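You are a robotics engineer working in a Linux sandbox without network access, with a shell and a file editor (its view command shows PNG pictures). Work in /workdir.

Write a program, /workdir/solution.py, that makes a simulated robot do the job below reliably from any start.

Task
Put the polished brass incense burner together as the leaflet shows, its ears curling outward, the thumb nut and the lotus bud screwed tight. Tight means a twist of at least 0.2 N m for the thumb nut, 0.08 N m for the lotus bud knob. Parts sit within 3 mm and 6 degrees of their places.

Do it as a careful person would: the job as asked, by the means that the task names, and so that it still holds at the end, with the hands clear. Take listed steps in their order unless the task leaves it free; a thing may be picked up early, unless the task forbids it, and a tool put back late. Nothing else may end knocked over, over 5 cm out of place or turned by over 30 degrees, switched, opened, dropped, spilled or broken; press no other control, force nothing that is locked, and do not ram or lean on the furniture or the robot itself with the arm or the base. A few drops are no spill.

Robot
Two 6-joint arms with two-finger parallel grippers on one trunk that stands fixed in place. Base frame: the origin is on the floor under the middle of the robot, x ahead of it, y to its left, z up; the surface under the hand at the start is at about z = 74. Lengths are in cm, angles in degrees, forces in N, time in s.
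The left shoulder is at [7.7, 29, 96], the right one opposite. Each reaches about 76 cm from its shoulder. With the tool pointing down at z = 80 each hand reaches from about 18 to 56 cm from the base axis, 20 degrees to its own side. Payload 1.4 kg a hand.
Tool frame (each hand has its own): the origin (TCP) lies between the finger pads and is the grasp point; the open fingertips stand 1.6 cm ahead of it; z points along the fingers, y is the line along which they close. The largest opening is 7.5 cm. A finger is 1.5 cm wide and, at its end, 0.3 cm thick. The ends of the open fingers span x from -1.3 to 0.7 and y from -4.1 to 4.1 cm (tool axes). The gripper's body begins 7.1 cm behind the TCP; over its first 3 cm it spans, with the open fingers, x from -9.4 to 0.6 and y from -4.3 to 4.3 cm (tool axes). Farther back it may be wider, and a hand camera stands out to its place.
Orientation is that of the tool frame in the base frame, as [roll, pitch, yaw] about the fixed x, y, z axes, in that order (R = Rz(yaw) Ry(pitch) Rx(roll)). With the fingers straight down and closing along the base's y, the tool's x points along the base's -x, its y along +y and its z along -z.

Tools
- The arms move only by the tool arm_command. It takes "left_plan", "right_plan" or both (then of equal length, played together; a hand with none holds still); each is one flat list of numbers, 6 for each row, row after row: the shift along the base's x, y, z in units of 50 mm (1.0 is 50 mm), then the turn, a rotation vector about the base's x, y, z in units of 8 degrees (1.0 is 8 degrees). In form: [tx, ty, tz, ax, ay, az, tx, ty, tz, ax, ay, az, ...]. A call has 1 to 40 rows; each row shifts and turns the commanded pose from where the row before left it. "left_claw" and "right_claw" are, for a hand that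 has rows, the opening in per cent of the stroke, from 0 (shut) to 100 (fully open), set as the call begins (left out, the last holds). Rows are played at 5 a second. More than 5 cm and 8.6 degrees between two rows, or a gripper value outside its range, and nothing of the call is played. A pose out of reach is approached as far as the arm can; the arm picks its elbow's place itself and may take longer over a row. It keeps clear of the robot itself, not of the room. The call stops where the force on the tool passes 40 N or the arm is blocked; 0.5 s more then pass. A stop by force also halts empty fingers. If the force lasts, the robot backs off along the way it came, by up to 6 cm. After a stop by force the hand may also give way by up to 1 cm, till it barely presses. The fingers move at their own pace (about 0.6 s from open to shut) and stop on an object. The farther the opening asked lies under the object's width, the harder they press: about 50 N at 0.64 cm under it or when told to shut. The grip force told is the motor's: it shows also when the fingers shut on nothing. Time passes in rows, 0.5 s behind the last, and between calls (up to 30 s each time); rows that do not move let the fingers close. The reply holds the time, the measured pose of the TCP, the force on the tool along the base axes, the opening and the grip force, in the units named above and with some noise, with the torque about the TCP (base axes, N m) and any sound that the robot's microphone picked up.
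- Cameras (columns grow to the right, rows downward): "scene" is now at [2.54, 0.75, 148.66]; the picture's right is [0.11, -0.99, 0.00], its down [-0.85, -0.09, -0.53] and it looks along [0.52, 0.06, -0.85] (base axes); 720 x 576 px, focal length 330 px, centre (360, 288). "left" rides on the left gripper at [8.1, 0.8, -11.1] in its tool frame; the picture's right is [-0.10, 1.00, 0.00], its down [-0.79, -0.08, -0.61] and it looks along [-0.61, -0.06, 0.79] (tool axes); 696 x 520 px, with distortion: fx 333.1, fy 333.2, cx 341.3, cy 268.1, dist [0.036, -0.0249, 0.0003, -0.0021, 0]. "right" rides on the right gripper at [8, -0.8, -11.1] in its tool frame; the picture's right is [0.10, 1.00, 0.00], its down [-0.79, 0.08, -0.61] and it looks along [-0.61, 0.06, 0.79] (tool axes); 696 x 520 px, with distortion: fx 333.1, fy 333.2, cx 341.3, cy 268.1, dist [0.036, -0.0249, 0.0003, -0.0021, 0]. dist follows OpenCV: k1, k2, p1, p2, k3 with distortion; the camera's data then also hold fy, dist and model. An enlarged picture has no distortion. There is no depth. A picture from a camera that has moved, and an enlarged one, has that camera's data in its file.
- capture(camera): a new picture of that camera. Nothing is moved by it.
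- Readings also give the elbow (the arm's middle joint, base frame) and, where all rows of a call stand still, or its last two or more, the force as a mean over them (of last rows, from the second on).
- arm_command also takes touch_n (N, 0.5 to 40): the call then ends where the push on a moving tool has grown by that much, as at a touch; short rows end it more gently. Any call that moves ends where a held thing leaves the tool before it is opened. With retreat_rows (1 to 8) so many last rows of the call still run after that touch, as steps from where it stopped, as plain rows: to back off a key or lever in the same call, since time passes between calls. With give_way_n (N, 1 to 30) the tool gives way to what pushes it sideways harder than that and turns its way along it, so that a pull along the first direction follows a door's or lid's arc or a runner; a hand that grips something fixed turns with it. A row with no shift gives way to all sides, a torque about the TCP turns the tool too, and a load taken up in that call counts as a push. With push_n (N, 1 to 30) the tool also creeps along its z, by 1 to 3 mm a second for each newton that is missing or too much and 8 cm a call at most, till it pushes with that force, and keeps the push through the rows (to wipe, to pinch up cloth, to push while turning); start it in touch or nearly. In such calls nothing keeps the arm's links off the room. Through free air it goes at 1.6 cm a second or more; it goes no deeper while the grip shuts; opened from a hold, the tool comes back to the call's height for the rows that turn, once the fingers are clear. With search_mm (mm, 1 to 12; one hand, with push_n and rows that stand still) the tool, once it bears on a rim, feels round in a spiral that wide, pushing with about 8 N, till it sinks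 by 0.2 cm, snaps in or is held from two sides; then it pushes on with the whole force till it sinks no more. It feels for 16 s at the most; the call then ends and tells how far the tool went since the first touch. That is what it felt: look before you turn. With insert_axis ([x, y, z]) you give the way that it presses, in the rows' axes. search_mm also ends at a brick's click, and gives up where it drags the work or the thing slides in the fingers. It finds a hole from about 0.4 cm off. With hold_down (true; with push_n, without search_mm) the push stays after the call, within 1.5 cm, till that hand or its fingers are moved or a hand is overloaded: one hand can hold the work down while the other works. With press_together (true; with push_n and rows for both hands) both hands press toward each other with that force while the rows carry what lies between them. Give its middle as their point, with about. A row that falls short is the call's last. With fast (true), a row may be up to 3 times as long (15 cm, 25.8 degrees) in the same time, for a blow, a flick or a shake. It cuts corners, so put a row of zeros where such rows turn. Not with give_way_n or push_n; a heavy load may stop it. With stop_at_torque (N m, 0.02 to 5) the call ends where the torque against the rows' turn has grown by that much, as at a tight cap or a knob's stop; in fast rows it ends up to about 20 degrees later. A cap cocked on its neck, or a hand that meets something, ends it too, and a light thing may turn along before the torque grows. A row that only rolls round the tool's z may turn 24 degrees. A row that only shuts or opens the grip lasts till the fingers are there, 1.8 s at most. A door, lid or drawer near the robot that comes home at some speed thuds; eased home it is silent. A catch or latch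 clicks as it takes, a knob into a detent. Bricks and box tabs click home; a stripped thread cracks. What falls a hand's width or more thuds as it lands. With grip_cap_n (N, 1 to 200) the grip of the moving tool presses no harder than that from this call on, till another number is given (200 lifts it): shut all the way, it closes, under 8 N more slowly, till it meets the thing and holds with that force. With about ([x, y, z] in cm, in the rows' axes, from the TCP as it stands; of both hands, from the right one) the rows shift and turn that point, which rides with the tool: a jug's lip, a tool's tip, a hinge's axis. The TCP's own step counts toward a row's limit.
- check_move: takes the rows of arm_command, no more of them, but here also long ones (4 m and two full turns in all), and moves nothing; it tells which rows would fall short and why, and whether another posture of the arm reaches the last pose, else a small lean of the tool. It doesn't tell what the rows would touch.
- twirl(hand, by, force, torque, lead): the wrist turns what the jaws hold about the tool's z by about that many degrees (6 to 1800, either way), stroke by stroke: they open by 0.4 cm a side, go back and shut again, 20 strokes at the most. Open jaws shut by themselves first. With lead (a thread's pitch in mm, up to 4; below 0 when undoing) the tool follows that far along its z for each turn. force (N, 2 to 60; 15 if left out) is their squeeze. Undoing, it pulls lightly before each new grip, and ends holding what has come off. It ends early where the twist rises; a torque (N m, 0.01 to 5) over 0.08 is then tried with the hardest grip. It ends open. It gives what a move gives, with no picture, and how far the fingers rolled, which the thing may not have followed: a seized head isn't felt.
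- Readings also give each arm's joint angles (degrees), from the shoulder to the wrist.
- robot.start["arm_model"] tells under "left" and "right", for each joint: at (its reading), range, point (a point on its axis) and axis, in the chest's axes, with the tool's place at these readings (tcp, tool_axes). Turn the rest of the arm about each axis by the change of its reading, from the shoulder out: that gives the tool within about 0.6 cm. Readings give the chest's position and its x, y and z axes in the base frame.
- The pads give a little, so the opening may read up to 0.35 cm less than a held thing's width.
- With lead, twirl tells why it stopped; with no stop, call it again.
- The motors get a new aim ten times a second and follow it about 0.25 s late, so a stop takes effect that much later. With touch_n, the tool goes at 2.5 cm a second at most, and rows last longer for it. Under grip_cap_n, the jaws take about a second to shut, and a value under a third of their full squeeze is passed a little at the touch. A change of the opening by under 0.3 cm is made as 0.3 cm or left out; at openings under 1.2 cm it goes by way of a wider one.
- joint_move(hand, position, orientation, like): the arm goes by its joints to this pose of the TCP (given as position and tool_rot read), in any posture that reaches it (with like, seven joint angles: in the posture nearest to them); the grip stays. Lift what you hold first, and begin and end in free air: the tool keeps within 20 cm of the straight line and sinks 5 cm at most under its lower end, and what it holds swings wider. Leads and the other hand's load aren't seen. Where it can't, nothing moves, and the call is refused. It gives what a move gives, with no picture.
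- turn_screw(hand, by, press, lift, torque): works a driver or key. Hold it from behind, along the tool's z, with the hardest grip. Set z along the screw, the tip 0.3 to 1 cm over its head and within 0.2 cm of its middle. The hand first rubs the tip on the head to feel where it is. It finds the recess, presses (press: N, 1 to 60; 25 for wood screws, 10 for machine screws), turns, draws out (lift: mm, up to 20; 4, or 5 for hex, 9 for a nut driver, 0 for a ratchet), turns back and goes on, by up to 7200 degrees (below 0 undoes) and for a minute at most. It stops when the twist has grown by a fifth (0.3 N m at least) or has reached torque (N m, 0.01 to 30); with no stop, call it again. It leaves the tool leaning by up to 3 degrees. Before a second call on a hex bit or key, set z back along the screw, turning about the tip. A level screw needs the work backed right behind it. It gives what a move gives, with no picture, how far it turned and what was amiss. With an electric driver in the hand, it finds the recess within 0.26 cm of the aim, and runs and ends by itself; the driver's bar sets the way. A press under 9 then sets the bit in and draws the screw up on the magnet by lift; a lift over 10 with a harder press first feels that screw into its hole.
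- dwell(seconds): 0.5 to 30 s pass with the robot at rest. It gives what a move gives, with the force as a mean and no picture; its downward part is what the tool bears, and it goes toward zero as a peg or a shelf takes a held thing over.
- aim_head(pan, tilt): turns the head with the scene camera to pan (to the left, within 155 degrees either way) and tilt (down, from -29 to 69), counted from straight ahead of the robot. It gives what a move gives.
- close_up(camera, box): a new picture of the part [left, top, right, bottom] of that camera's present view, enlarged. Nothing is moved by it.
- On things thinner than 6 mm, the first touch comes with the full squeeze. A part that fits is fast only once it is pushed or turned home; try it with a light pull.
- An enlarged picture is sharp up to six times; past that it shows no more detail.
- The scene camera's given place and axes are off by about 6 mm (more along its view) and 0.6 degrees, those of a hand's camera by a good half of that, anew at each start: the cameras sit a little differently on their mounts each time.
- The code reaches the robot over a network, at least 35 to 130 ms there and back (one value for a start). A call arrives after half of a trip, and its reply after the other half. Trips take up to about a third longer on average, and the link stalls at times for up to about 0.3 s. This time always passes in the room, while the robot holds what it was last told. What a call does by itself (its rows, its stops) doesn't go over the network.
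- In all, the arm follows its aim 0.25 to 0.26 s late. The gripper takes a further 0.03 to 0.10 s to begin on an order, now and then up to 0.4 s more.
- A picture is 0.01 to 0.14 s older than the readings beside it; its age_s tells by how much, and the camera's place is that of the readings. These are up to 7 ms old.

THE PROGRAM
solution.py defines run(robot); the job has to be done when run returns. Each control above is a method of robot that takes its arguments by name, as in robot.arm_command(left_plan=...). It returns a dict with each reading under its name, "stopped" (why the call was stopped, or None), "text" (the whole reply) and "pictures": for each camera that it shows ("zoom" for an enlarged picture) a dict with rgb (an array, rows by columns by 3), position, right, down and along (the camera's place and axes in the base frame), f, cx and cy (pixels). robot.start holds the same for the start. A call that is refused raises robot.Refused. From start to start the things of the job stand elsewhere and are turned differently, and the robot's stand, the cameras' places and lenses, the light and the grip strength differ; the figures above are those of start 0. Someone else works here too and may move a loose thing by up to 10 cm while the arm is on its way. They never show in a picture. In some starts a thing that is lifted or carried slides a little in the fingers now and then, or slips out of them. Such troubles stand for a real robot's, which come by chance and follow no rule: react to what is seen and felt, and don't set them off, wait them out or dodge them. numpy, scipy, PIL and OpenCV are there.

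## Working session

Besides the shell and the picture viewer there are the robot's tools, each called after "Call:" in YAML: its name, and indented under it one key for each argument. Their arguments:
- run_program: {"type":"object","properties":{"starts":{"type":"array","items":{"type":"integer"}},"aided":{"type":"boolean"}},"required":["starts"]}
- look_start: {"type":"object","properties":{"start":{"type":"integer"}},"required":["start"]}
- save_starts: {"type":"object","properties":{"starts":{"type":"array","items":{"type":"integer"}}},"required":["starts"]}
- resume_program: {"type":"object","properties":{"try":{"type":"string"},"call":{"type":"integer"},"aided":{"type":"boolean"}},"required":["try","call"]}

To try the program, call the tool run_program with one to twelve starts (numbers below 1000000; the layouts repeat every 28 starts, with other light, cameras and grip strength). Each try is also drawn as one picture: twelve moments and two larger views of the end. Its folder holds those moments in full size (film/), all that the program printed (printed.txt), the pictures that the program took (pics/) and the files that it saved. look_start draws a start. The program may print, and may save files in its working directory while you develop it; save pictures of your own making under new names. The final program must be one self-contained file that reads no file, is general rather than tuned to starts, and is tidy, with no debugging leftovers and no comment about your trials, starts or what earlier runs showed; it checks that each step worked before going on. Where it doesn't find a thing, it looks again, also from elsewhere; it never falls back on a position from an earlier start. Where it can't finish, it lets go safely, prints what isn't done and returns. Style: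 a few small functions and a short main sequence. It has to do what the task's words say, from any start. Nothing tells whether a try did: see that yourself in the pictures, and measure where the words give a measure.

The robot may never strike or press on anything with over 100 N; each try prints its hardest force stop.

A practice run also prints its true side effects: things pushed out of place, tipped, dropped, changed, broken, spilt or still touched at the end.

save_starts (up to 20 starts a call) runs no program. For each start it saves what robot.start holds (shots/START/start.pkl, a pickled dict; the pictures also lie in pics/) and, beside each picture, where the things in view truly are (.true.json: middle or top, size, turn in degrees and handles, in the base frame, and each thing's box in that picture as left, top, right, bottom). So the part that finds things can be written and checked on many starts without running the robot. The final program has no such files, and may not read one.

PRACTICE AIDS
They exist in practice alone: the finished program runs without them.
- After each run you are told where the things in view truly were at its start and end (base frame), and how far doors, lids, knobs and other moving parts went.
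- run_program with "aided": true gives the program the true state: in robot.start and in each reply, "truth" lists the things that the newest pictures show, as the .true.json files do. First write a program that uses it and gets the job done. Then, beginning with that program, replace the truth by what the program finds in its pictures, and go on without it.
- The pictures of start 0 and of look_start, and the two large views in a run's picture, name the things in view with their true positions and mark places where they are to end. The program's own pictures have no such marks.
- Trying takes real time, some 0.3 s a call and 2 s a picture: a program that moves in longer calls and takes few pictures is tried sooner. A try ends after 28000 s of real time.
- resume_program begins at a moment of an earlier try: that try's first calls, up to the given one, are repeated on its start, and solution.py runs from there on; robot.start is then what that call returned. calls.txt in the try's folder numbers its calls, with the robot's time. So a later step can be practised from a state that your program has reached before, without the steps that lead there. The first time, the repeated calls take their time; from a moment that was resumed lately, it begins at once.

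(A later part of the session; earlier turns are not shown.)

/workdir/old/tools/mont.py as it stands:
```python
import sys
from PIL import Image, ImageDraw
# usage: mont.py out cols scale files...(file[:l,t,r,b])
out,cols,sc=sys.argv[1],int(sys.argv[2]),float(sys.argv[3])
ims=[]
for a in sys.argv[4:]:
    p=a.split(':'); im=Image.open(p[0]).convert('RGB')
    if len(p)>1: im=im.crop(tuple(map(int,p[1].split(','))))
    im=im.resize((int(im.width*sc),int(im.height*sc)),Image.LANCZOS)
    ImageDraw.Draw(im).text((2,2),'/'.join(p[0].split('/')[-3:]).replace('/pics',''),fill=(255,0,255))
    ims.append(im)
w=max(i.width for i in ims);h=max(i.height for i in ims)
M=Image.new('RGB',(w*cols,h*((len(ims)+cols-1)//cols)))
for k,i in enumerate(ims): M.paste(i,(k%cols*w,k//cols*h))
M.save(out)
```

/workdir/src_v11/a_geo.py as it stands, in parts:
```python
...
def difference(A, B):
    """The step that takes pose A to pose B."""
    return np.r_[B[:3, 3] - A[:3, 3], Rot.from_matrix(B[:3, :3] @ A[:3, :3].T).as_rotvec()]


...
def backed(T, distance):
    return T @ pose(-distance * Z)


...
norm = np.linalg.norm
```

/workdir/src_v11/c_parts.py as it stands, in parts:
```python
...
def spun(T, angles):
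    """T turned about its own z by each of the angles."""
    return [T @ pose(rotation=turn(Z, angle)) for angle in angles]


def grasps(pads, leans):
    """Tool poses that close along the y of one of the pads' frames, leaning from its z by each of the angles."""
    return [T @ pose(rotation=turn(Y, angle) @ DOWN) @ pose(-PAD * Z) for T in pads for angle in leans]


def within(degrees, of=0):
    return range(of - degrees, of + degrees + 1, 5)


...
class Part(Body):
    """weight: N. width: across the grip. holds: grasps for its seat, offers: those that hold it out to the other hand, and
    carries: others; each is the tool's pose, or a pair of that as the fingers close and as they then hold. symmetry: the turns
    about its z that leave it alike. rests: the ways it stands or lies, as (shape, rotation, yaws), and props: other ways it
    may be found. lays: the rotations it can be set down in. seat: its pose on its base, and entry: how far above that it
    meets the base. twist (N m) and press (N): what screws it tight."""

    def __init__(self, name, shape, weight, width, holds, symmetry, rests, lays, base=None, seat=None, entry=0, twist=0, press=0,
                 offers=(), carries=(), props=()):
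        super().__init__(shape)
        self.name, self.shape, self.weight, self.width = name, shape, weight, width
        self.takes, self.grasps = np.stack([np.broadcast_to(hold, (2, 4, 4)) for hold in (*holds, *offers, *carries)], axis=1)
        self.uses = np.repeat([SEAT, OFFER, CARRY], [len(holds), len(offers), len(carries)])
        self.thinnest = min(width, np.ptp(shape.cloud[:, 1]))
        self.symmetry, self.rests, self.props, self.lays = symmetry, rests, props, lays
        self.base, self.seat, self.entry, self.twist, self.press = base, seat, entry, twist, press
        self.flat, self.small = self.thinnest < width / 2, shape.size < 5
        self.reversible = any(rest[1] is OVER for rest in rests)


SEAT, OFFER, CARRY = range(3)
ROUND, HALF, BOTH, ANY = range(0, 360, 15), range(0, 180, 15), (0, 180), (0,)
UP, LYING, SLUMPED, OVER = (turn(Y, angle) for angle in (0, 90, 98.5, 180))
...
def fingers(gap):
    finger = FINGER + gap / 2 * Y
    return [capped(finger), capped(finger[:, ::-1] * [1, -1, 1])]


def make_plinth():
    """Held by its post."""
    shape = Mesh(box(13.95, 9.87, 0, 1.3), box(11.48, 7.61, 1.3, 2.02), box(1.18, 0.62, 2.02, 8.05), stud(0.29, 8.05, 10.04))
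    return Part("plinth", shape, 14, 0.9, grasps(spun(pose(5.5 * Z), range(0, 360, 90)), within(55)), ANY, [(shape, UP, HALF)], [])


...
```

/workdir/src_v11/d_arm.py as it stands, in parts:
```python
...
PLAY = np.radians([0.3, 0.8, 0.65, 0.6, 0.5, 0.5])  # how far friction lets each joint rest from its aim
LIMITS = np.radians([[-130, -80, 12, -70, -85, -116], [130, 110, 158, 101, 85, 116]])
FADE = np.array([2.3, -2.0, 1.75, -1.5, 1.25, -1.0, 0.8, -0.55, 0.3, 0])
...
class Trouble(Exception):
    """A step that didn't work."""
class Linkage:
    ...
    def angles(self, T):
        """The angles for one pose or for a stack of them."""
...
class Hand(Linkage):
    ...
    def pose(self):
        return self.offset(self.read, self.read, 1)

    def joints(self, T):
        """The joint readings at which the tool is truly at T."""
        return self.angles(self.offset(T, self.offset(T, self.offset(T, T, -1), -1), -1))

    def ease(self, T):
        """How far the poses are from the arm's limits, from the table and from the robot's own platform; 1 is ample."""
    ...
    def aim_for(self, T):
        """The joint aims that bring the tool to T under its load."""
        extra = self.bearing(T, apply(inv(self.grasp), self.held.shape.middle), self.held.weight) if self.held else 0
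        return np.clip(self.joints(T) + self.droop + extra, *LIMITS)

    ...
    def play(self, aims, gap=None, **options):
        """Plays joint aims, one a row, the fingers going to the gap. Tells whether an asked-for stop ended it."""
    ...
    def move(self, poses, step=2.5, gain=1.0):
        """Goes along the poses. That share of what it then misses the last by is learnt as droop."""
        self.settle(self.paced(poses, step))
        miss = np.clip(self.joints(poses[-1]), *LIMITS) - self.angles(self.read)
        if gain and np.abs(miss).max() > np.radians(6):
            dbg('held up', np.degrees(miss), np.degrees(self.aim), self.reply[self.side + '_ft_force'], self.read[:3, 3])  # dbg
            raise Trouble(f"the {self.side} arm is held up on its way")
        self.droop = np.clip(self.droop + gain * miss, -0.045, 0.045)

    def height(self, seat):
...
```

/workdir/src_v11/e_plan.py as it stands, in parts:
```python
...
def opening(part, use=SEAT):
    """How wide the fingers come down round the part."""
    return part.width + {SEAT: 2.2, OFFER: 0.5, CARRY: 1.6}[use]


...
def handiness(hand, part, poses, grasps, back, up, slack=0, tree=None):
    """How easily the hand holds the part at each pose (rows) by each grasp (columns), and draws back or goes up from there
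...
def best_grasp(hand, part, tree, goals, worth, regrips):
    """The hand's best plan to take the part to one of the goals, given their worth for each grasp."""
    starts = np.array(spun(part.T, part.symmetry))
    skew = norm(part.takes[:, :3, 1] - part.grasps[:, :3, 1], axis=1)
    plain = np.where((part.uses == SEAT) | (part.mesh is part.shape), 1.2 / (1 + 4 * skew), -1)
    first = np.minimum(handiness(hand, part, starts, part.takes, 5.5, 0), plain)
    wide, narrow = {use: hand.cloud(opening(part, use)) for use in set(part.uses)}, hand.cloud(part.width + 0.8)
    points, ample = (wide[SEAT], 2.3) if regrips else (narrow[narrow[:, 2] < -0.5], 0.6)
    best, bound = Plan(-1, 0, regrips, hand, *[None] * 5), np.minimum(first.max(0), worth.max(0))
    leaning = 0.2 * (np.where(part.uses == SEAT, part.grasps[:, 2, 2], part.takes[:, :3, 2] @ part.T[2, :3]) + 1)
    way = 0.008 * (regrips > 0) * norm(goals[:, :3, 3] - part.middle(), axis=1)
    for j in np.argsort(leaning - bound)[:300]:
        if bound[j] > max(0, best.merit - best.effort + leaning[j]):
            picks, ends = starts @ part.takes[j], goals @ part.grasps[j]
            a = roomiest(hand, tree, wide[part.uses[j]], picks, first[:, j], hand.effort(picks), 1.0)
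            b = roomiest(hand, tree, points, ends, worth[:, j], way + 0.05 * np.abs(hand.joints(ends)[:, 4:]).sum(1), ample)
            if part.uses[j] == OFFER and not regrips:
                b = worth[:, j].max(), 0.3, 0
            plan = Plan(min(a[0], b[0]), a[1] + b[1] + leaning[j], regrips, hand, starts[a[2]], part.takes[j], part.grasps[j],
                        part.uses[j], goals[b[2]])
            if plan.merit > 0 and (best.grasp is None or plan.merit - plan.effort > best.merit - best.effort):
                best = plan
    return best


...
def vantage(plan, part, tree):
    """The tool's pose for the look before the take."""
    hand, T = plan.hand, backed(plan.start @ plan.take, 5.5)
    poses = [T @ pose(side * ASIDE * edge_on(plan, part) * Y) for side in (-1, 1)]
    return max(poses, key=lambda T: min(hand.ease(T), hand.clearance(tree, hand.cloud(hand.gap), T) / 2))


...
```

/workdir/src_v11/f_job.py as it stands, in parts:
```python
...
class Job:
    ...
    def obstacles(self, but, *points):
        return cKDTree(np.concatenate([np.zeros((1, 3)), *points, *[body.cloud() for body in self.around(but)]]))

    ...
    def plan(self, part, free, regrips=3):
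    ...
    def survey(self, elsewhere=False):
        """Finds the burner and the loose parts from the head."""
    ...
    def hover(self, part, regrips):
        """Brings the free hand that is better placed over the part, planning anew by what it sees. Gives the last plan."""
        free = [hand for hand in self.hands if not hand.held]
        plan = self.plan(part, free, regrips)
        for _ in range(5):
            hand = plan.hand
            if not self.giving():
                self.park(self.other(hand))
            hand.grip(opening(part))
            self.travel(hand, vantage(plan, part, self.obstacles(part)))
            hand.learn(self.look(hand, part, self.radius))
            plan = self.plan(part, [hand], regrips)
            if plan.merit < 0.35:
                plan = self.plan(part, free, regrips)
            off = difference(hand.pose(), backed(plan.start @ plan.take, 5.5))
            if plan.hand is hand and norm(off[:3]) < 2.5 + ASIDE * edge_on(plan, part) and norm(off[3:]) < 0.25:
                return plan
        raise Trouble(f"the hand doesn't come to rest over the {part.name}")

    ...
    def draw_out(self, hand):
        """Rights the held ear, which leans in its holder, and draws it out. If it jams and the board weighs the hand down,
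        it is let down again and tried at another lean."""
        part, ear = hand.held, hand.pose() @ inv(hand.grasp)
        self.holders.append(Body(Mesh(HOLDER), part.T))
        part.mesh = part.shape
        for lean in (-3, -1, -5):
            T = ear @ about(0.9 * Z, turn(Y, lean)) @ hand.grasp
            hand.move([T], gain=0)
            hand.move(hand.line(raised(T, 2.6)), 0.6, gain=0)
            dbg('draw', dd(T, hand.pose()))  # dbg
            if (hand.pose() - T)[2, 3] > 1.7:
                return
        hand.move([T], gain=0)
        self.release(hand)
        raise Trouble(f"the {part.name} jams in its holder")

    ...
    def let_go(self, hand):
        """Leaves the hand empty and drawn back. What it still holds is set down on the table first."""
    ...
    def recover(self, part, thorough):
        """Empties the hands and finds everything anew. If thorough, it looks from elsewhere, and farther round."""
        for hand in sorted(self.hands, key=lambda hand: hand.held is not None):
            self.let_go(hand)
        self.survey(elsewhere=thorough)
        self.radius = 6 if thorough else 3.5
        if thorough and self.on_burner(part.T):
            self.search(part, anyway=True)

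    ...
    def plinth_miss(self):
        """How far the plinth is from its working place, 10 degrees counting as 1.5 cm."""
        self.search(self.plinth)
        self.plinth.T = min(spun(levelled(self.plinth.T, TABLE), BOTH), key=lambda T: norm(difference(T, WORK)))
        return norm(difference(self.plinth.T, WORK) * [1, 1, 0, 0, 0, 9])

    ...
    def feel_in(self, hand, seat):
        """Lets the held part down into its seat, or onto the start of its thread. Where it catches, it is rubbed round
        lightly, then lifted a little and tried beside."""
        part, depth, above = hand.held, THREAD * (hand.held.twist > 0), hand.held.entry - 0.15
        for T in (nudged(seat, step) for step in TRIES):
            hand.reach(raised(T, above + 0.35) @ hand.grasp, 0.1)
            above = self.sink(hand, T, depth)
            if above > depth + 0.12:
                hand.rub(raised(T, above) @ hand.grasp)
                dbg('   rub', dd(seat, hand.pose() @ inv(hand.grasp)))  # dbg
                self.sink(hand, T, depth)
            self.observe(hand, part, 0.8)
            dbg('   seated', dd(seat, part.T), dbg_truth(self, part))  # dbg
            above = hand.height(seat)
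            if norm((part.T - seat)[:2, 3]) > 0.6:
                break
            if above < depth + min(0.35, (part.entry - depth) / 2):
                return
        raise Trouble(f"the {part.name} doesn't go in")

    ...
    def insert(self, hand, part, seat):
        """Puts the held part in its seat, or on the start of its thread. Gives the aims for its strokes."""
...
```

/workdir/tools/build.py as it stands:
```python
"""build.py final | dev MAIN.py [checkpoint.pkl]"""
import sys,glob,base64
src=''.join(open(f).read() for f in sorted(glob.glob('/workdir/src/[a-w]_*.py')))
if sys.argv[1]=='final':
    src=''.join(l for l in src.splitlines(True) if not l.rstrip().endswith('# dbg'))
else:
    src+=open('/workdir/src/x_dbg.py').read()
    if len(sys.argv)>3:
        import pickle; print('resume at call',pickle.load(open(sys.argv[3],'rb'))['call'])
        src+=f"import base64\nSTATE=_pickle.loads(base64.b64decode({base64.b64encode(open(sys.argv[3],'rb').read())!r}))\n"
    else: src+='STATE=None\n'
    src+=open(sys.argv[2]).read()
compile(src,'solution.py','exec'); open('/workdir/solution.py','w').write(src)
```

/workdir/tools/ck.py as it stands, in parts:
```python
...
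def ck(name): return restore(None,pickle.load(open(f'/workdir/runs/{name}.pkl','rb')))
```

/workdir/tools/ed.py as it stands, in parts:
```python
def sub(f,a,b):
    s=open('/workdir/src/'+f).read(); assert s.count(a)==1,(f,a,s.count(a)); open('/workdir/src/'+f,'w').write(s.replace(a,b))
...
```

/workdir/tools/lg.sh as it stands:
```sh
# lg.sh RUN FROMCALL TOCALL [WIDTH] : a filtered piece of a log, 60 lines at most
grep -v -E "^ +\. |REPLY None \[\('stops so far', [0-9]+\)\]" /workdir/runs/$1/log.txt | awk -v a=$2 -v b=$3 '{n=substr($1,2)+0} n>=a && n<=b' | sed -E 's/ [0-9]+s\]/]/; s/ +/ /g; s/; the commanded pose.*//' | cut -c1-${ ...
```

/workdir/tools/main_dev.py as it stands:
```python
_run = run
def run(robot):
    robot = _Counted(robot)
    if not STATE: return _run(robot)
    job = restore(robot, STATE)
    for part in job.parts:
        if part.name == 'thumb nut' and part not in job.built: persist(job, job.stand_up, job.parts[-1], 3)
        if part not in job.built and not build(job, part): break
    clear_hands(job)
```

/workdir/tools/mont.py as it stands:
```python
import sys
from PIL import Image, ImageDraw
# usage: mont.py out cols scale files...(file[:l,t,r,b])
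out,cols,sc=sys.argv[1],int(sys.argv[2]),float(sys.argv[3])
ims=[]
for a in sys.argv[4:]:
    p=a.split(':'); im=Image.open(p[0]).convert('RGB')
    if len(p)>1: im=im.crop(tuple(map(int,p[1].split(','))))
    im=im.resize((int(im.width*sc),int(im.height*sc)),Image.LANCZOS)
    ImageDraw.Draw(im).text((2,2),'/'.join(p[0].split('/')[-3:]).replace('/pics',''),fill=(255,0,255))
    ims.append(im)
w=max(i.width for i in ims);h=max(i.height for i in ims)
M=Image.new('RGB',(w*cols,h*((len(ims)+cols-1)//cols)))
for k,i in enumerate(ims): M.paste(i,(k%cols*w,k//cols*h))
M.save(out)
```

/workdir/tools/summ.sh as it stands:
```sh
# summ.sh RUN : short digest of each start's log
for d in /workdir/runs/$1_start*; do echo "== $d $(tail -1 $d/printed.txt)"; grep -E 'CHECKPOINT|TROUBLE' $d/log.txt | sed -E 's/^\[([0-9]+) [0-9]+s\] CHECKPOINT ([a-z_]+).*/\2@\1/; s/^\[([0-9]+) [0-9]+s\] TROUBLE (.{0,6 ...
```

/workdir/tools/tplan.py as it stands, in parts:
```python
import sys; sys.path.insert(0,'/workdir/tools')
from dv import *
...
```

View /workdir/v/m.jpg

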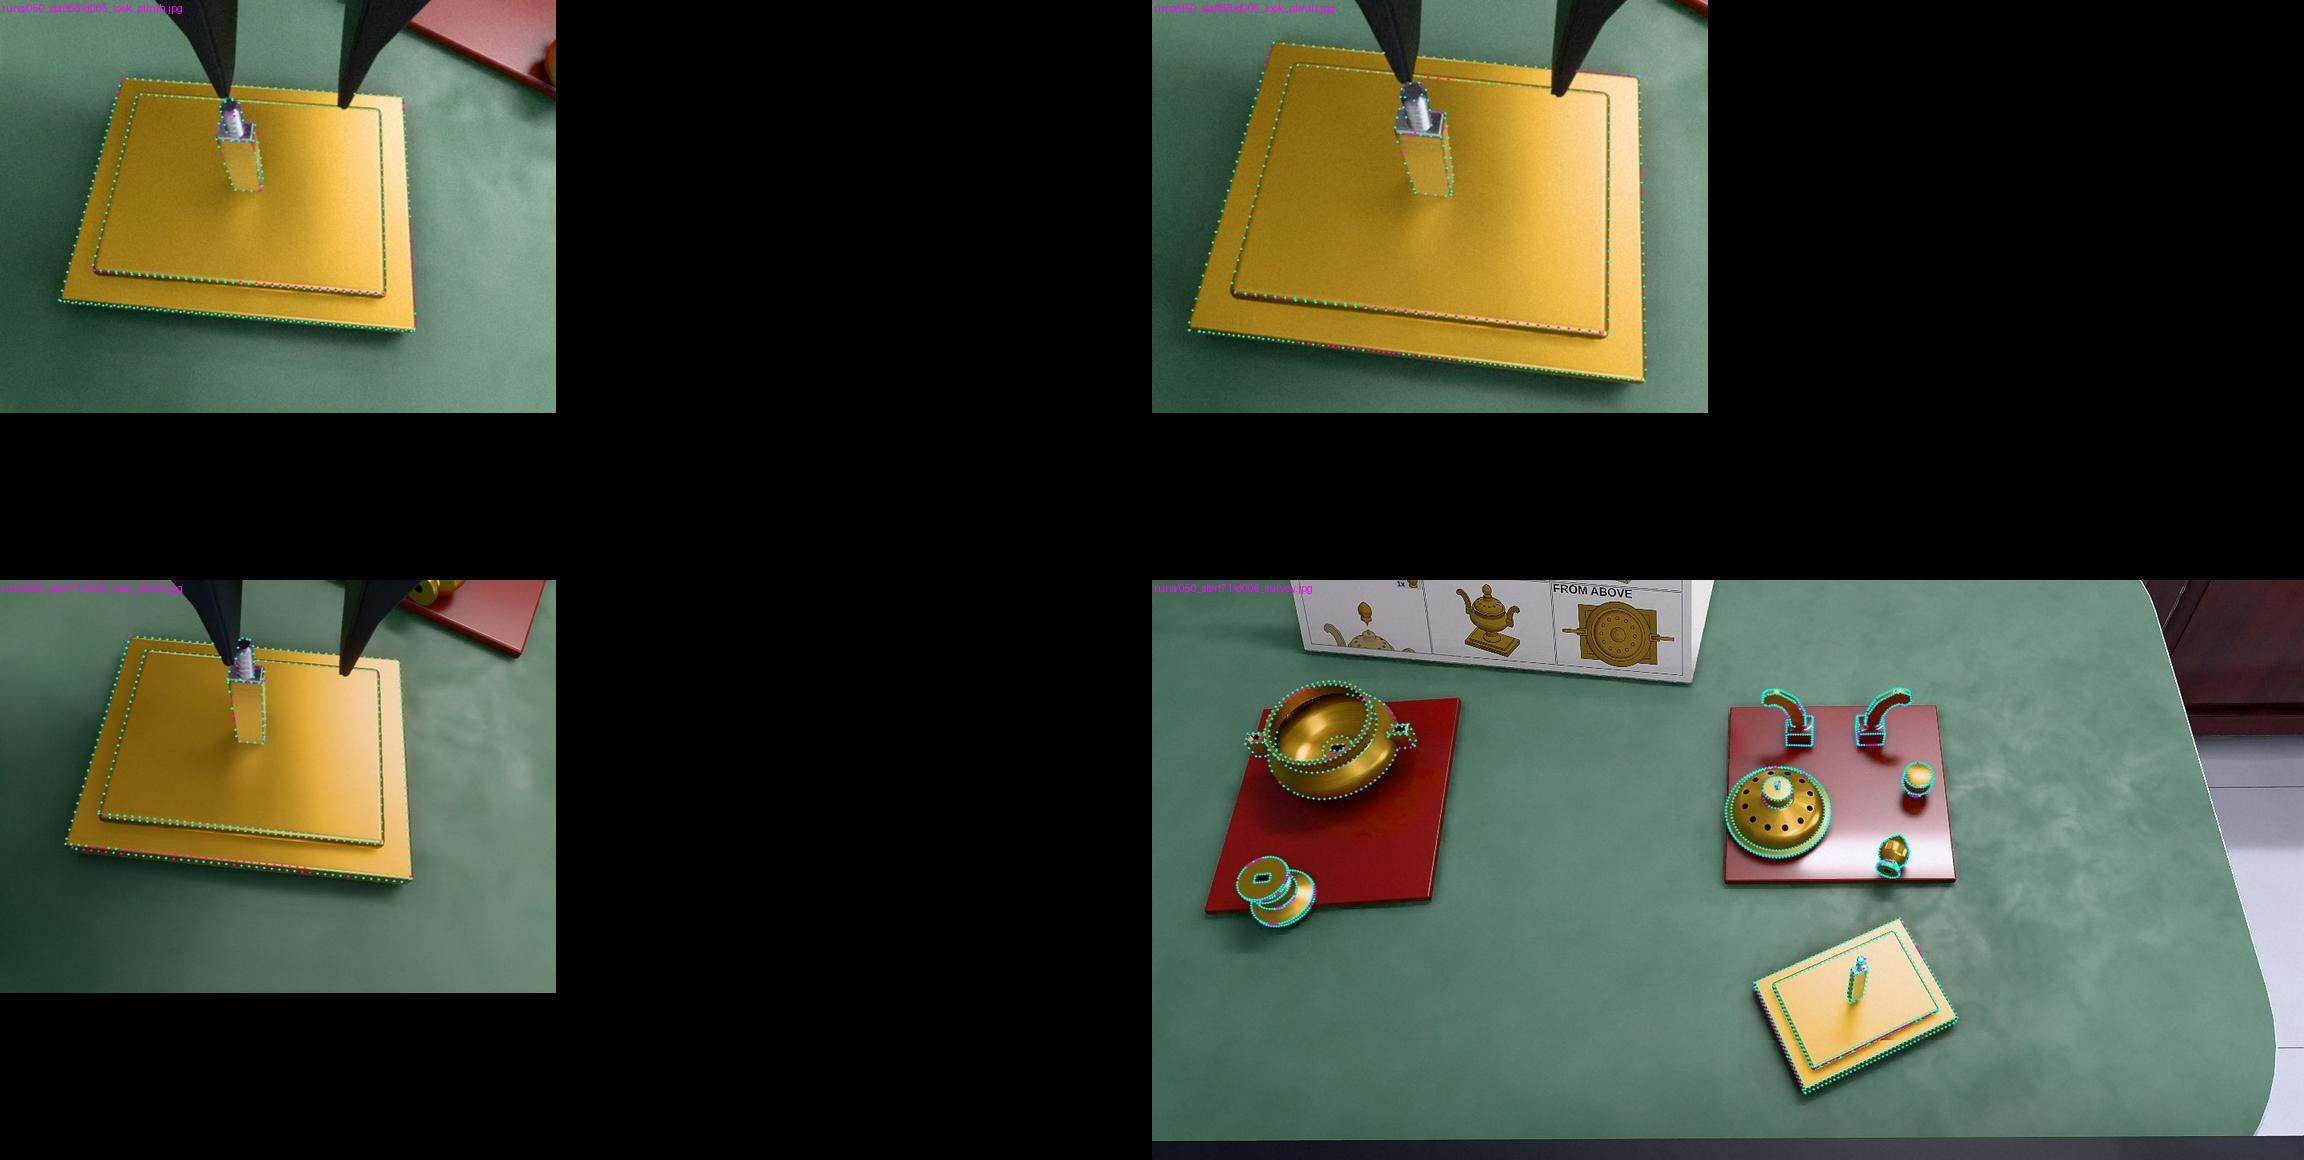

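```bash
cd /workdir && sh tools/lg.sh 050_start91 66 195 150 | grep -E "miss|lift|grip|plan|look|TROUB|AGAIN|REPLY" | head -40; echo; sh tools/lg.sh 050_start59 116 140 250
```

```text
[66] plan bowl 0.53 left 0 use 0 [12 63 33 56 9 36] [-56 16 107 17 29 28] [27. -9. 80.] [0. 0. 1.]
[70] look bowl 0.83 jump [ 0.29 1.7 1.33 -0.18 0.57 3.03] part [63.45 44.75 78.33] [0.33 0. 0.94] 0.094 
[70] plan bowl 0.53 left 0 use 0 [ 9 61 40 49 6 34] [-58 17 110 13 30 29] [27. -9. 80.] [0. 0. 1.]
[72] look bowl 0.74 jump [ 0.12 0.1 -0.11 0.2 0. 0.86] part [63.45 44.75 78.33] [0.33 0. 0.94] 0.099 
[74] grip bowl 0.32 55.0 [-0.69 -0.27 -0.53 -1.06 1.7 0.06]
[75] lift 0.32 [-0. 0.82 0.73 1.34 1.22 -0.49]
[86] miss [-0.28 0.02 -0.21] [ 0.64 0.8 -0.21]
[99] AGAIN the bowl doesn't go in
[100] lift 0.31 [-0.25 0.96 0.64 2.52 -0.93 -0.78]
[108] miss [-0.09 0.25 -0.17] [0.72 0.64 0.36]
[121] AGAIN the bowl doesn't go in
[122] lift 0.28 [-0.1 0.86 0.67 2.52 -0.7 -0.85]
[130] miss [-0.16 0.37 -0.33] [ 0.89 0.61 -0.08]
[135] miss [-0.2 0.31 -0.18] [ 0.63 0.37 -0.12]
[140] miss [-0.34 0.28 -0.21] [ 0.59 0.57 -0.08]
[145] miss [-0.36 0.43 -0.24] [ 0.85 0.56 -0.03]
[145] AGAIN the bowl doesn't stay over its place
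[145] TROUBLE the bowl doesn't stay over its place
[146] lift 0.28 [-0.07 0.94 0.43 2.52 -0.73 -0.83]
[156] look bowl 0.73 jump [-0.08 0.08 0.47 -0.59 -0.33 -0.04] part [41.86 9.72 77.3 ] [-0. 0. 1.] 0.0 
[163] plan bowl 1.2 left 0 use 0 [-20 36 80 51 0 6] [-54 38 64 65 -2 -4] [27. -9. 80.] [0. 0. 1.]
[166] look bowl 0.81 jump [-0.29 1.24 0.63 0.54 -0.79 5.48] part [41.73 11.42 77.9 ] [-0. -0.01 1. ] -0.013 

[119] look lotus bud 0.86 jump [-0.28 0.23 -1.25 -0. -0. 0. ] part [ 41.01 -19.94 76.01] [ 0.03 -0.05 1. ] 0.002 
[119] plan thumb nut 0.65 right 0 use 0 [14 61 47 76 -1 79] [ 53 15 104 65 -1 -91] [28. -8. 82.] [0. 0. 1.]
[122] look thumb nut 0.22 jump [ 2.02 -0.92 0.07 0. 0. 0. ] part [ 51.55 -14.06 75.9 ] [-0.06 0.1 0.99] -0.091 
[122] TROUBLE the thumb nut is not where it was
[133] burner [-0.18 -0.02 0. 0. 0. -0.38]
[133] survey 54 [('thumb ', [47.0, -10.0, 76.0, 1.0]), ('first ', [59.0, -0.0, 78.0, 1.0]), ('second', [59.0, -9.0, 78.0, 1.0]), ('lid', [48.0, -1.0, 78.0, 1.0]), ('lotus ', [40.0, -20.0, 76.0, 1.0])]
[133] plan thumb nut 0.65 right 0 use 0 [22 62 45 77 -1 40] [ 53 15 104 65 -1 -91] [27. -8. 82.] [0. 0. 1.]
[136] look thumb nut 0.83 jump [ 0.12 0. -1.03 -0. 0. 0. ] part [47.27 -9.78 75.91] [ 0.01 -0.01 1. ] 0.009 
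[136] plan thumb nut 0.65 right 0 use 0 [21 58 50 76 -1 56] [ 53 14 103 68 -1 -91] [27. -8. 82.] [0. 0. 1.]
[139] look thumb nut 0.89 jump [-0.07 0.05 0. -0. -0. -0. ] part [47.27 -9.79 75.91] [-0. -0.02 1. ] 0.016 
[139] plan thumb nut 0.65 right 0 use 0 [21 58 50 76 -1 55] [ 53 14 103 68 -1 -91] [27. -8. 82.] [0. 0. 1.]
```

```bash
cd /workdir && sh tools/lg.sh 050_start91 76 122 150; grep -h "lift" runs/04[89]*/log.txt runs/050*/log.txt | grep -E "lift 0\.[23]" | sed -E 's/.*lift//; s/ +/ /g' | head -40 | paste - - - -
```

```text
[81] observe [0.82 0.86] [0.86 0.84] jump [-1.91 -0.83 -0.6 -0.18 1.26 -4.78] slid [ 0.28 0.09 0.21 -1.71 -0.34 -1.14]
[86] observe [0.75 0.84] [0.84 0.81] jump [-0. 0.18 -0.06 0.09 -0.33 0.33] slid [ 0. -0.02 -0.02 0.15 -0.1 -0. ]
[86] miss [-0.28 0.02 -0.21] [ 0.64 0.8 -0.21]
[90] sink 3.2 [ 0.04 -0.37 3.59 -0.71 -0.46 -0.17] 0.32
[91] sink 2.39 [-0.06 -0.31 2.62 -0.57 -0.07 -0.23] 0.31
[92] sink 1.42 [ 0.03 -0.45 1.88 -1.01 -0.43 -0.08] 0.31
[93] sink 0.68 [ 0. -0.65 1.23 -1.43 -0.66 -0.47] 0.31
[94] sink 0.03 [ 0.07 -0.64 0.6 -1.41 -0.47 -0.5 ] 0.31
[95] sink -0.4 [ 0.06 -0.67 0.12 -1.43 -0.66 -0.47] 0.31
[96] rub [ 0.05 -0.55 0.21 -0.91 -0.51 -0.4 ]
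[97] sink -0.4 [ 0.09 -0.69 0.15 -1.32 -0.54 -0.43] 0.31
[99] observe [0.66 0.81] [0.77 0.83] jump [-0.09 0.01 0.11 0.29 0.08 -0.07] slid [ 0.04 -0.01 0. -0.11 0.11 -0.24]
[99] seated [-0.01 -0.62 0.21 -0.9 -0.35 -0.26] 
[99] AGAIN the bowl doesn't go in
[100] lift 0.31 [-0.25 0.96 0.64 2.52 -0.93 -0.78]
[103] observe [0.8 0.88] [0.87 0.85] jump [ 0.11 0.04 -0.16 -0.13 0.09 -0.23] slid [ 0.01 0.01 0. -0.32 0.15 -0.18]
[108] observe [0.76 0.85] [0.84 0.82] jump [-0.02 -0.06 0.08 -0.23 -0.2 -0.01] slid [ 0.01 -0.02 -0.01 0.13 -0.01 -0.02]
[108] miss [-0.09 0.25 -0.17] [0.72 0.64 0.36]
[112] sink 3.31 [-0.07 -0.35 3.59 -0.67 -0.1 -0.18] 0.3
[113] sink 2.39 [ 0.03 -0.37 2.64 -0.66 -0.04 -0.16] 0.3
[114] sink 1.44 [ 0.01 -0.57 1.84 -1.1 -0.33 -0.38] 0.3
[115] sink 0.64 [ 0.03 -0.72 1.15 -1.41 -0.49 -0.55] 0.3
[116] sink -0.05 [ 0.11 -0.71 0.33 -1.34 -0.69 -0.42] 0.3
[117] sink -0.4 [ 0.09 -0.75 0.16 -1.51 -0.49 -0.55] 0.29
[118] rub [ 0.08 -0.51 0.21 -0.91 -0.47 -0.22]
[119] sink -0.4 [ 0.04 -0.72 0.25 -1.41 -0.49 -0.45] 0.28
[121] observe [0.69 0.84] [0.78 0.86] jump [-0.05 -0.02 0.13 0.3 0.12 0.17] slid [ 0.04 -0. 0.09 -0.66 -0.6 -0.64]
[121] seated [-0.03 -0.73 0.27 -1.7 -0.23 0.64] 
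[121] AGAIN the bowl doesn't go in
[122] lift 0.28 [-0.1 0.86 0.67 2.52 -0.7 -0.85]
 0.3 [-0.07 0.86 0.83 -0.02 1.09 -0.18]	 0.39 [ 0. 0.93 1.06 -0.04 1.15 -0.3 ]	 0.29 [ 0.13 0.6 0.65 0.68 1.25 -0.41]	 0.31 [ 0.18 0.97 0.48 1.73 0.06 -0.11]
 0.31 [ 0.02 0.76 0.71 0.31 -0.42 0.02]	 0.29 [ 0.01 1.38 0.97 0.37 0.6 -0.23]	 0.3 [ 0.12 0.78 1.01 0.27 0.22 -0.09]	 0.32 [ 0.01 0.76 0.91 0.19 1.02 -0.21]
 0.37 [ 0.09 0.92 0.2 -0.06 -0.95 0.15]	 0.37 [-0.07 0.9 0.63 -0.26 0.95 -0.26]	 0.36 [-0.11 0.77 0.79 1.59 0.69 -0.27]	 0.38 [-0.03 1.04 0.49 1.02 0.05 -0.23]
 0.38 [-0.05 1.04 1.15 -0.04 1.17 -0.36]	 0.32 [-0. 0.82 0.73 1.34 1.22 -0.49]	 0.31 [-0.25 0.96 0.64 2.52 -0.93 -0.78]	 0.28 [-0.1 0.86 0.67 2.52 -0.7 -0.85]
 0.28 [-0.07 0.94 0.43 2.52 -0.73 -0.83]	 0.31 [ 0.02 0.73 0.63 -0.62 -0.6 0.32]	 0.38 [-0.01 1.03 0.35 1.09 0.39 -0.21]	
```

```bash
cd /workdir && ls runs/050_start91/*observe_bowl.jpg | head -4; f=$(ls runs/050_start91/*observe_bowl.jpg | sed -n '2,3p'); python3 tools/mont.py v/m.jpg 1 0.9 $f
```

```text
runs/050_start91/d013_observe_bowl.jpg
runs/050_start91/d014_observe_bowl.jpg
runs/050_start91/d015_observe_bowl.jpg
runs/050_start91/d016_observe_bowl.jpg
```

View /workdir/v/m.jpg

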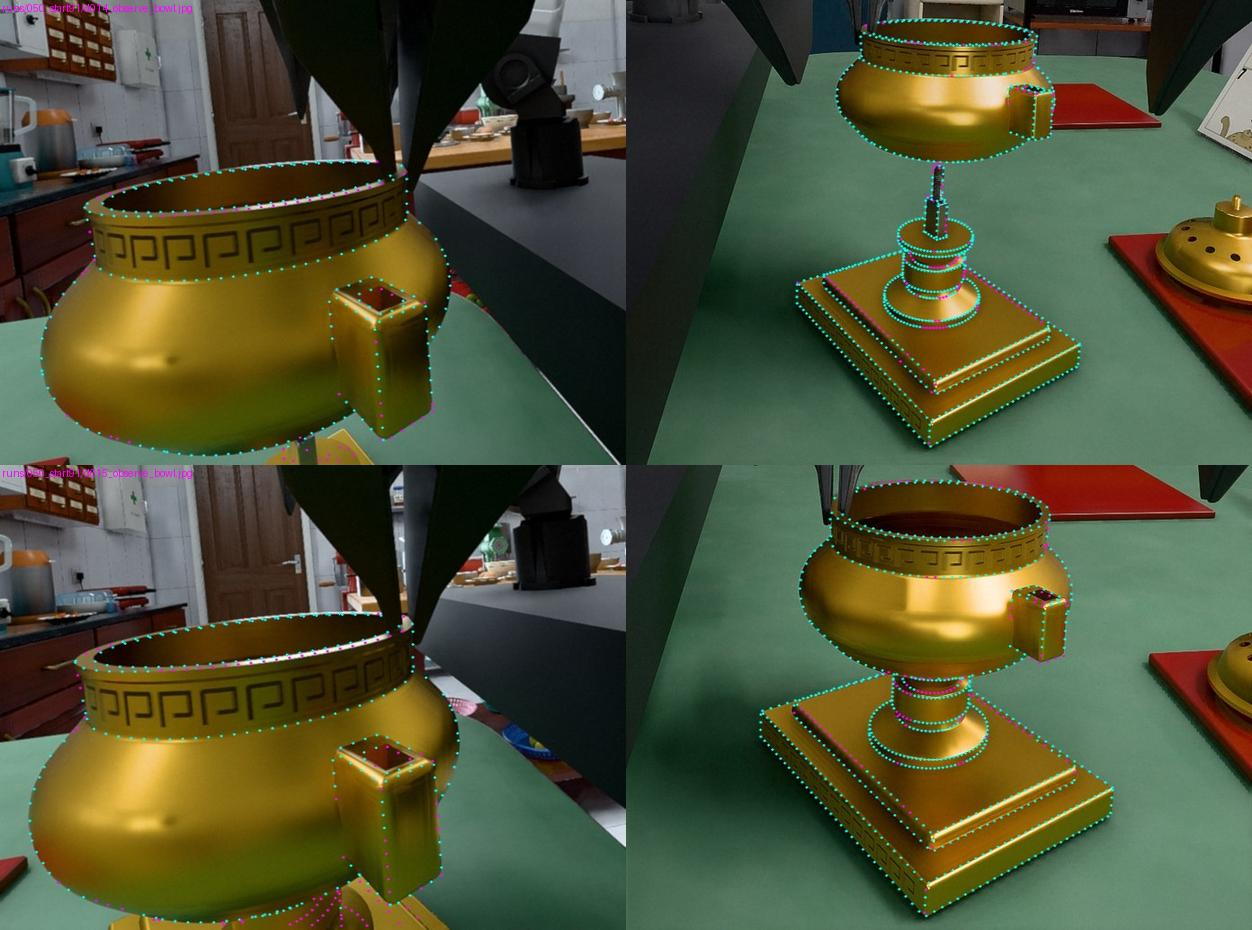

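```bash
cd /workdir && export OMP_NUM_THREADS=1 && cat > /tmp/e.py <<'EOF'
import sys; sys.path.insert(0,'/workdir/tools')
from ed import *
A='d_arm.py'; F='f_job.py'
sub(A,'''LIMITS = np''','''DROOP = np.radians([2.6, 2.6, 2.6, 4.5, 4.5, 4.5])  # the most that each joint's aim is set beyond where it should be
LIMITS = np''')
sub(A,'''            raise Trouble(f"the {self.side} arm is held up on its way")
        self.droop = np.clip(self.droop + gain * miss, -0.045, 0.045)
''','''            self.play([self.angles(self.read)])
            self.start_afresh()
            raise Trouble(f"the {self.side} arm is held up on its way")
        self.droop = np.clip(self.droop + gain * miss, -DROOP, DROOP)

    def start_afresh(self):
        """Counts further moves from where the tool now rests: a stop changes the commanded pose by an untold amount."""
        self.droop = self.empty_droop = np.zeros(6)
        self.aim = self.aim_for(self.pose())
''')
sub(F,'''            self.let_go(hand)
        self.survey(elsewhere''','''            self.let_go(hand)
            hand.start_afresh()
        self.survey(elsewhere''')
sub(F,'''            if norm((part.T - seat)[:2, 3]) > 0.6:
                break''','''            if norm((part.T - seat)[:2, 3]) > max(0.6, part.entry / 4):
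                break''')
sub(F,'for lean in (-3, -1, -5):','for lean in (-1.5, 0, -3):')
sub(F,'[2, 3] > 1.7:','[2, 3] > 1.5:')
sub(F,'''            off = difference(hand.pose(), backed(plan.start @ plan.take, 5.5))
''','''            off = difference(hand.pose(), backed(plan.start @ plan.take, 5.5 + part.proud))
''')
sub('e_plan.py','''hand, T = plan.hand, backed(plan.start @ plan.take, 5.5)''','''hand, T = plan.hand, backed(plan.start @ plan.take, 5.5 + part.proud)''')
sub('e_plan.py','''    return part.width + {SEAT''','''    return part.width + part.proud + {SEAT''')
sub('c_parts.py','''offers=(), carries=(), props=()):
        super().__init__(shape)
        self.name, self.shape, self.weight, self.width = name, shape, weight, width''','''offers=(), carries=(), props=(), proud=0):
        super().__init__(shape)
        self.name, self.shape, self.weight, self.width, self.proud = name, shape, weight, width, proud''')
sub('c_parts.py','''twist (N m) and press (N): what screws it tight."""''','''twist (N m) and press (N): what screws it tight. proud: how far it stands up between the fingers."""''')
sub('c_parts.py','''    return Part("plinth", shape, 14, 0.9, grasps(spun(pose(5.5 * Z), range(0, 360, 90)), within(55)), ANY, [(shape, UP, HALF)], [])''',
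'''    holds = grasps(spun(pose(5.5 * Z), range(0, 360, 90)), within(55))
    return Part("plinth", shape, 14, 0.9, holds, ANY, [(shape, UP, HALF)], [], proud=3)''')
EOF
python3 /tmp/e.py; python3 tools/tplan.py 0 2>&1 | grep -v plans | cut -c1-170| head -20
```

```text
plan plinth 1.2 right 0 use 0 [ 35  63  41  42 -22 -29] [ 29  20 114  42 -40 -85] [28. -8. 74.] [0. 0. 1.]
plan plinth 1.2 left 0 use 0 [-19  59  43  68  11  44] [-60  42  74  49   1   4] [28. -8. 74.] [0. 0. 1.]
plan plinth 1.2 right 0 use 0 [ 32  62  43  46 -28 -40] [ 29  20 114  42 -40 -85] [28. -8. 74.] [0. 0. 1.]
plan plinth 1.2 left 0 use 0 [-18  57  47  74   4  64] [-60  52  56  67   0   4] [28. -8. 74.] [0. 0. 1.]
plan plinth 1.2 left 0 use 0 [-21  57  47  73   4  56] [-60  52  56  67   0   4] [28. -8. 74.] [0. 0. 1.]
plan plinth 1.2 left 0 use 0 [-26  60  41  70  12  50] [-60  42  74  49   1   4] [28. -8. 74.] [0. 0. 1.]
plan plinth 1.2 left 0 use 0 [-30  59  43  65  15  49] [-60  38  82  40   1   4] [28. -8. 74.] [0. 0. 1.]
plan plinth 1.2 left 0 use 0 [-21  54  51  72   4  57] [-60  52  56  67   0   4] [28. -8. 74.] [0. 0. 1.]
plan plinth 1.2 right 0 use 0 [ 31  62  40  54 -18 -34] [ 35  19 113  43 -30 -80] [28. -8. 74.] [0. 0. 1.]
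plan plinth 0.89 left 0 use 0 [-18  62  39  71  29  72] [-59  32  96  23   2   4] [28. -8. 74.] [0. 0. 1.]
plan plinth 1.2 left 0 use 0 [-17  57  46  72  19  75] [-60  38  82  40   1   4] [28. -8. 74.] [0. 0. 1.]
plan plinth 1.03 left 0 use 0 [-25  63  37  63  25  53] [-59  32  96  23   2   4] [28. -8. 74.] [0. 0. 1.]
```

```bash
cd /workdir && export OMP_NUM_THREADS=1 && cat > /tmp/e.py <<'EOF'
import sys; sys.path.insert(0,'/workdir/tools')
from ed import *
sub('d_arm.py','''            self.play([self.angles(self.read)])
''','''            self.droop = np.zeros(6)
            self.play([self.aim_for(self.pose())])
''')
EOF
python3 /tmp/e.py; cat > /tmp/t.py <<'EOF'
import sys; sys.path.insert(0,'/workdir/tools')
from ck import *
builtins.dbg=lambda *a,level=1: None
out=[]
for f in sorted(glob.glob('/workdir/runs/0[45][0-9]_start*/ck_survey.pkl')):
    job=ck(f[len('/workdir/runs/'):-4]); p=job.plinth; job.plinth_miss()
    plan=job.plan(p,job.hands); V=vantage(plan,p,job.obstacles(p)); T=plan.start@plan.take
    out.append('%s %.2f e%d/%d'%(f[23:25].strip('/'),plan.hand.ease(V),np.degrees(plan.hand.joints(T)[2]),np.degrees(plan.hand.joints(V)[2])))
print(' | '.join(out))
EOF
python3 /tmp/t.py
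```

```text
22 0.37 e40/28 | 23 1.01 e48/36 | 24 1.57 e45/42 | 25 1.14 e42/37 | 26 1.10 e44/37 | 27 1.06 e44/36 | 44 0.91 e48/35 | 49 1.18 e42/38 | 28 3.31 e47/63 | 29 1.41 e45/40 | 30 0.34 e39/28 | 31 0.96 e48/36 | 32 1.30 e48/39 | 33 1.42 e44/41 | 35 0.97 e45/35 | 38 1.02 e46/36 | 40 0.69 e47/33 | 44 0.90 e48/35 | 57 1.25 e46/38 | 58 2.27 e41/51 | 60 1.41 e50/42 | 62 1.83 e46/45 | 63 1.33 e48/39 | 64 1.96 e39/47 | 65 0.99 e43/35 | 67 1.51 e41/42 | 69 1.32 e45/39 | 70 1.55 e44/42 | 56 3.13 e43/61 | 59 0.72 e45/32 | 61 1.38 e46/40 | 66 0.40 e41/28 | 68 1.04 e48/37 | 71 1.02 e50/38 | 85 1.83 e50/46 | 88 1.09 e46/37 | 91 0.93 e47/35 | 93 0.43 e37/29
```

```bash
cd /workdir && export OMP_NUM_THREADS=1 && cat > /tmp/e.py <<'EOF'
import sys; sys.path.insert(0,'/workdir/tools')
from ed import *
sub('e_plan.py','''handiness(hand, part, starts, part.takes, 5.5, 0), plain)''','''handiness(hand, part, starts, part.takes, 5.5 + part.proud, 0), plain)''')
EOF
python3 /tmp/e.py; python3 /tmp/t.py; sh tools/lg.sh 050_start93 9 56 150; sh tools/lg.sh 050_start66 12 24 150
```

```text
22 2.75 e42/57 | 23 1.48 e53/45 | 24 1.57 e45/42 | 25 1.14 e42/37 | 26 1.66 e49/43 | 27 1.72 e50/44 | 44 1.22 e51/41 | 49 1.94 e49/47 | 28 3.31 e47/63 | 29 1.41 e45/40 | 30 2.58 e44/54 | 31 1.40 e53/43 | 32 1.30 e48/39 | 33 1.42 e44/41 | 35 1.66 e51/44 | 38 1.02 e46/36 | 40 1.31 e54/44 | 44 1.22 e51/41 | 57 1.25 e46/38 | 58 2.27 e41/51 | 60 1.41 e50/42 | 62 1.83 e46/45 | 63 1.33 e48/39 | 64 1.96 e39/47 | 65 0.99 e43/35 | 67 1.51 e41/42 | 69 1.32 e45/39 | 70 1.55 e44/42 | 56 3.13 e43/61 | 59 1.26 e50/40 | 61 1.38 e46/40 | 66 0.54 e42/30 | 68 1.29 e51/41 | 71 1.38 e54/44 | 85 1.83 e50/46 | 88 1.76 e52/45 | 91 1.46 e52/43 | 93 0.82 e41/33
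[9] calibrate left [-0.15 -0.36 0.59]
[10] calibrate right [ 0.23 0.01 -0.16]
[10] CHECKPOINT survey call 10
[10] plan plinth 0.81 left 0 use 0 [-19 62 38 71 29 72] [-59 32 96 23 2 4] [28. -8. 74.] [0. 0. 1.]
[13] look plinth 0.79 jump [ 0.76 -0.25 -0.07 -0.08 -2.75 -0.61] part [54.35 8.67 79.02] [ 0. -0. 1.] 0.0 
[13] plan plinth 0.77 left 0 use 0 [-17 61 40 71 34 72] [-59 29 101 18 3 3] [28. -8. 74.] [0. 0. 1.]
[15] look plinth 0.85 jump [-0.05 0.05 0.02 -0.19 -0.21 0.02] part [54.35 8.67 79.02] [ 0. -0. 1.] 0.0 
[17] grip plinth 0.7 51.4 [ 0. 0.07 0.1 -0.04 -0.01 0.11]
[20] drag [-0.09 0.04 0.07 -0.12 -0.45 0.89] [-0.62 0.09 0. ]
[22] REPLY stopped in row 18 (left hand): the arm was blocked
[22] TROUBLE the left arm was stopped in row 18 (left hand): the arm was blocked
[32] survey 62 [('plinth', [27.0, -6.0, 79.0, 1.0]), ('stem', [42.0, 32.0, 77.0, 1.0]), ('bowl', [59.0, 26.0, 78.0, 1.0]), ('thumb ', [51.0, -21.0, 76
[32] plan plinth 1.2 right 0 use 0 [45 34 89 61 -2 20] [41 33 91 60 -1 15] [28. -8. 74.] [0. 0. 1.]
[35] look plinth 0.83 jump [ 0.83 0.09 -0.15 -3.11 1.32 3.34] part [26.93 -6.06 79.02] [0. 0. 1.] 0.0 
[35] plan plinth 1.2 right 0 use 0 [43 39 84 68 -7 21] [40 38 86 68 -6 16] [28. -8. 74.] [0. 0. 1.]
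[37] look plinth 0.8 jump [-0.15 -0.15 -0.05 1.63 -1.15 0.21] part [26.95 -6.05 79.03] [0. 0. 1.] 0.0 
[39] grip plinth 1.19 51.1 [-0.04 -0. -0.03 0.1 0.18 -0.17]
[42] drag [-0.3 0.12 0.25 -0.46 2.14 -1.2 ] [ 1.08 -0.26 0. ]
[45] drag [ 0.22 0.24 0.5 3.33 -0.31 -1.36] [-0.04 -1.85 0. ]
[55] survey 62 [('plinth', [29.0, -8.0, 79.0, 1.0]), ('stem', [42.0, 32.0, 77.0, 1.0]), ('bowl', [59.0, 26.0, 78.0, 1.0]), ('thumb ', [51.0, -21.0, 76
[55] CHECKPOINT plinth call 55
[55] plan stem 1.2 left 0 use 0 [ 4 32 94 47 -2 -15] [-60 46 66 63 6 33] [28. -8. 76.] [0. 0. 1.]
[12] look plinth 0.9 jump [ 1.02 2.1 -0.26 -2.14 2.35 2.38] part [54.91 14.87 79.02] [-0. -0. 1.] -0.0 
[12] plan plinth 0.91 left 0 use 0 [-15 56 49 68 27 79] [-63 29 100 19 -1 4] [28. -8. 74.] [0. 0. 1.]
[14] look plinth 0.83 jump [-0.11 0.14 0.05 0.84 -0.23 0.09] part [54.91 14.87 79.02] [-0. -0. 1.] -0.0 
[16] grip plinth 0.7 59.7 [ 0.07 -0.04 0.03 0.03 -0.24 -0.06]
[19] drag [-0.02 0.06 0.38 -0.15 -2.74 1.25] [-1.45 0.28 0. ]
[20] REPLY stopped in row 35 (left hand): the arm was blocked
[20] TROUBLE the left arm was stopped in row 35 (left hand): the arm was blocked
```

```bash
cd /workdir && grep -h "REPLY" runs/04[789]*/log.txt runs/050*/log.txt | sed -E 's/^\[[^]]*\] REPLY //; s/[0-9]+(\.[0-9]+)?/N/g' | cut -c1-150 | sort | uniq -c | sort -rn | head -20; for s in 88 68 56; do grep -E "stroke" runs/050_start$s/log.txt | sed -E 's/ [0-9]+s\]/]/; s/ +/ /g' | awk '{printf "%s:%s ", $3,$4}'; echo; done
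```

```text
    756 None [('stops so far', N)]
    182 stopped in row N (right hand): the torque grew by the amount asked; the commanded pose is now the measured one [('stopped in row N (right hand)', 'the
     14 stopped in row N (right hand): the held thing left the tool; the commanded pose is now the measured one [('stops so far', N), ('stopped in row N (righ
     12 stopped in row N (right hand): the held thing left the tool; the commanded pose is now the measured one [('stopped in row N (right hand)', 'the held t
      9 stopped in row N (left hand): the torque grew by the amount asked; the commanded pose is now the measured one [('stopped in row N (left hand)', 'the t
      6 stopped in row N (right hand): the torque grew by the amount asked; the commanded pose is now the measured one [('stops so far', N), ('stopped in row 
      5 stopped in row N (left hand): the held thing left the tool; the commanded pose is now the measured one [('stopped in row N (left hand)', 'the held thi
      4 stopped in row N (left hand): the arm was blocked; the commanded pose is now the measured one [('stopped in row N (left hand)', 'the arm was blocked; 
      3 stopped in row N (right hand): the force on the tool passed its limit at N N (the readings are from after the stop); the commanded pose is now the mea
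      2 stopped in row N (left hand): the arm was blocked; the commanded pose is now the measured one [('stops so far', N), ('stopped in row N (left hand)', '
      1 stopped in row N (right hand): the held thing left the tool; the commanded pose is now the measured one [('heard', 'thud'), ('stopped in row N (right 
      1 stopped in row N (left hand): the held thing left the tool; the commanded pose is now the measured one [('stops so far', N), ('stopped in row N (left 
      1 None [('right hand out of reach, approached as far as the arm can', "row N (row N: the arm can't take that pose from this posture; short by N cm and N
      1 None [('heard', 'thud, thud')]
0.65:190 0.59:190 0.54:190 0.49:190 0.44:190 0.38:190 0.33:190 0.33:190 0.28:190 0.23:190 0.18:190 0.12:107 0.09:19 0.09:5 0.6:190 0.55:190 0.5:190 0.44:190 0.39:190 0.34:190 0.29:190 0.25:190 0.2:190 0.14:190 0.09:190 0.04:87 0.02:23 0.01:4 
0.65:190 0.59:190 0.54:190 0.49:190 0.43:190 0.38:190 0.33:190 0.3:190 0.25:190 0.19:190 0.14:190 0.09:105 0.06:14 0.06:3 0.62:190 0.57:190 0.52:190 0.47:190 0.41:190 0.36:190 0.31:190 0.26:190 0.2:190 0.15:190 0.1:190 0.05:106 0.02:31 0.01:12 
0.6:190 0.55:190 0.5:190 0.45:190 0.39:190 0.34:190 0.29:190 0.28:190 0.23:190 0.18:190 0.12:190 0.07:106 0.04:21 0.04:14 0.6:190 0.55:190 0.5:190 0.45:190 0.39:190 0.34:190 0.29:190 0.25:190 0.19:190 0.14:190 0.09:190 0.04:93 0.01:34 0.0:21 
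```

```bash
cd /workdir && python3 tools/build.py dev tools/main_dev.py; cp -r src src_v12
```

```text
(no output)
```

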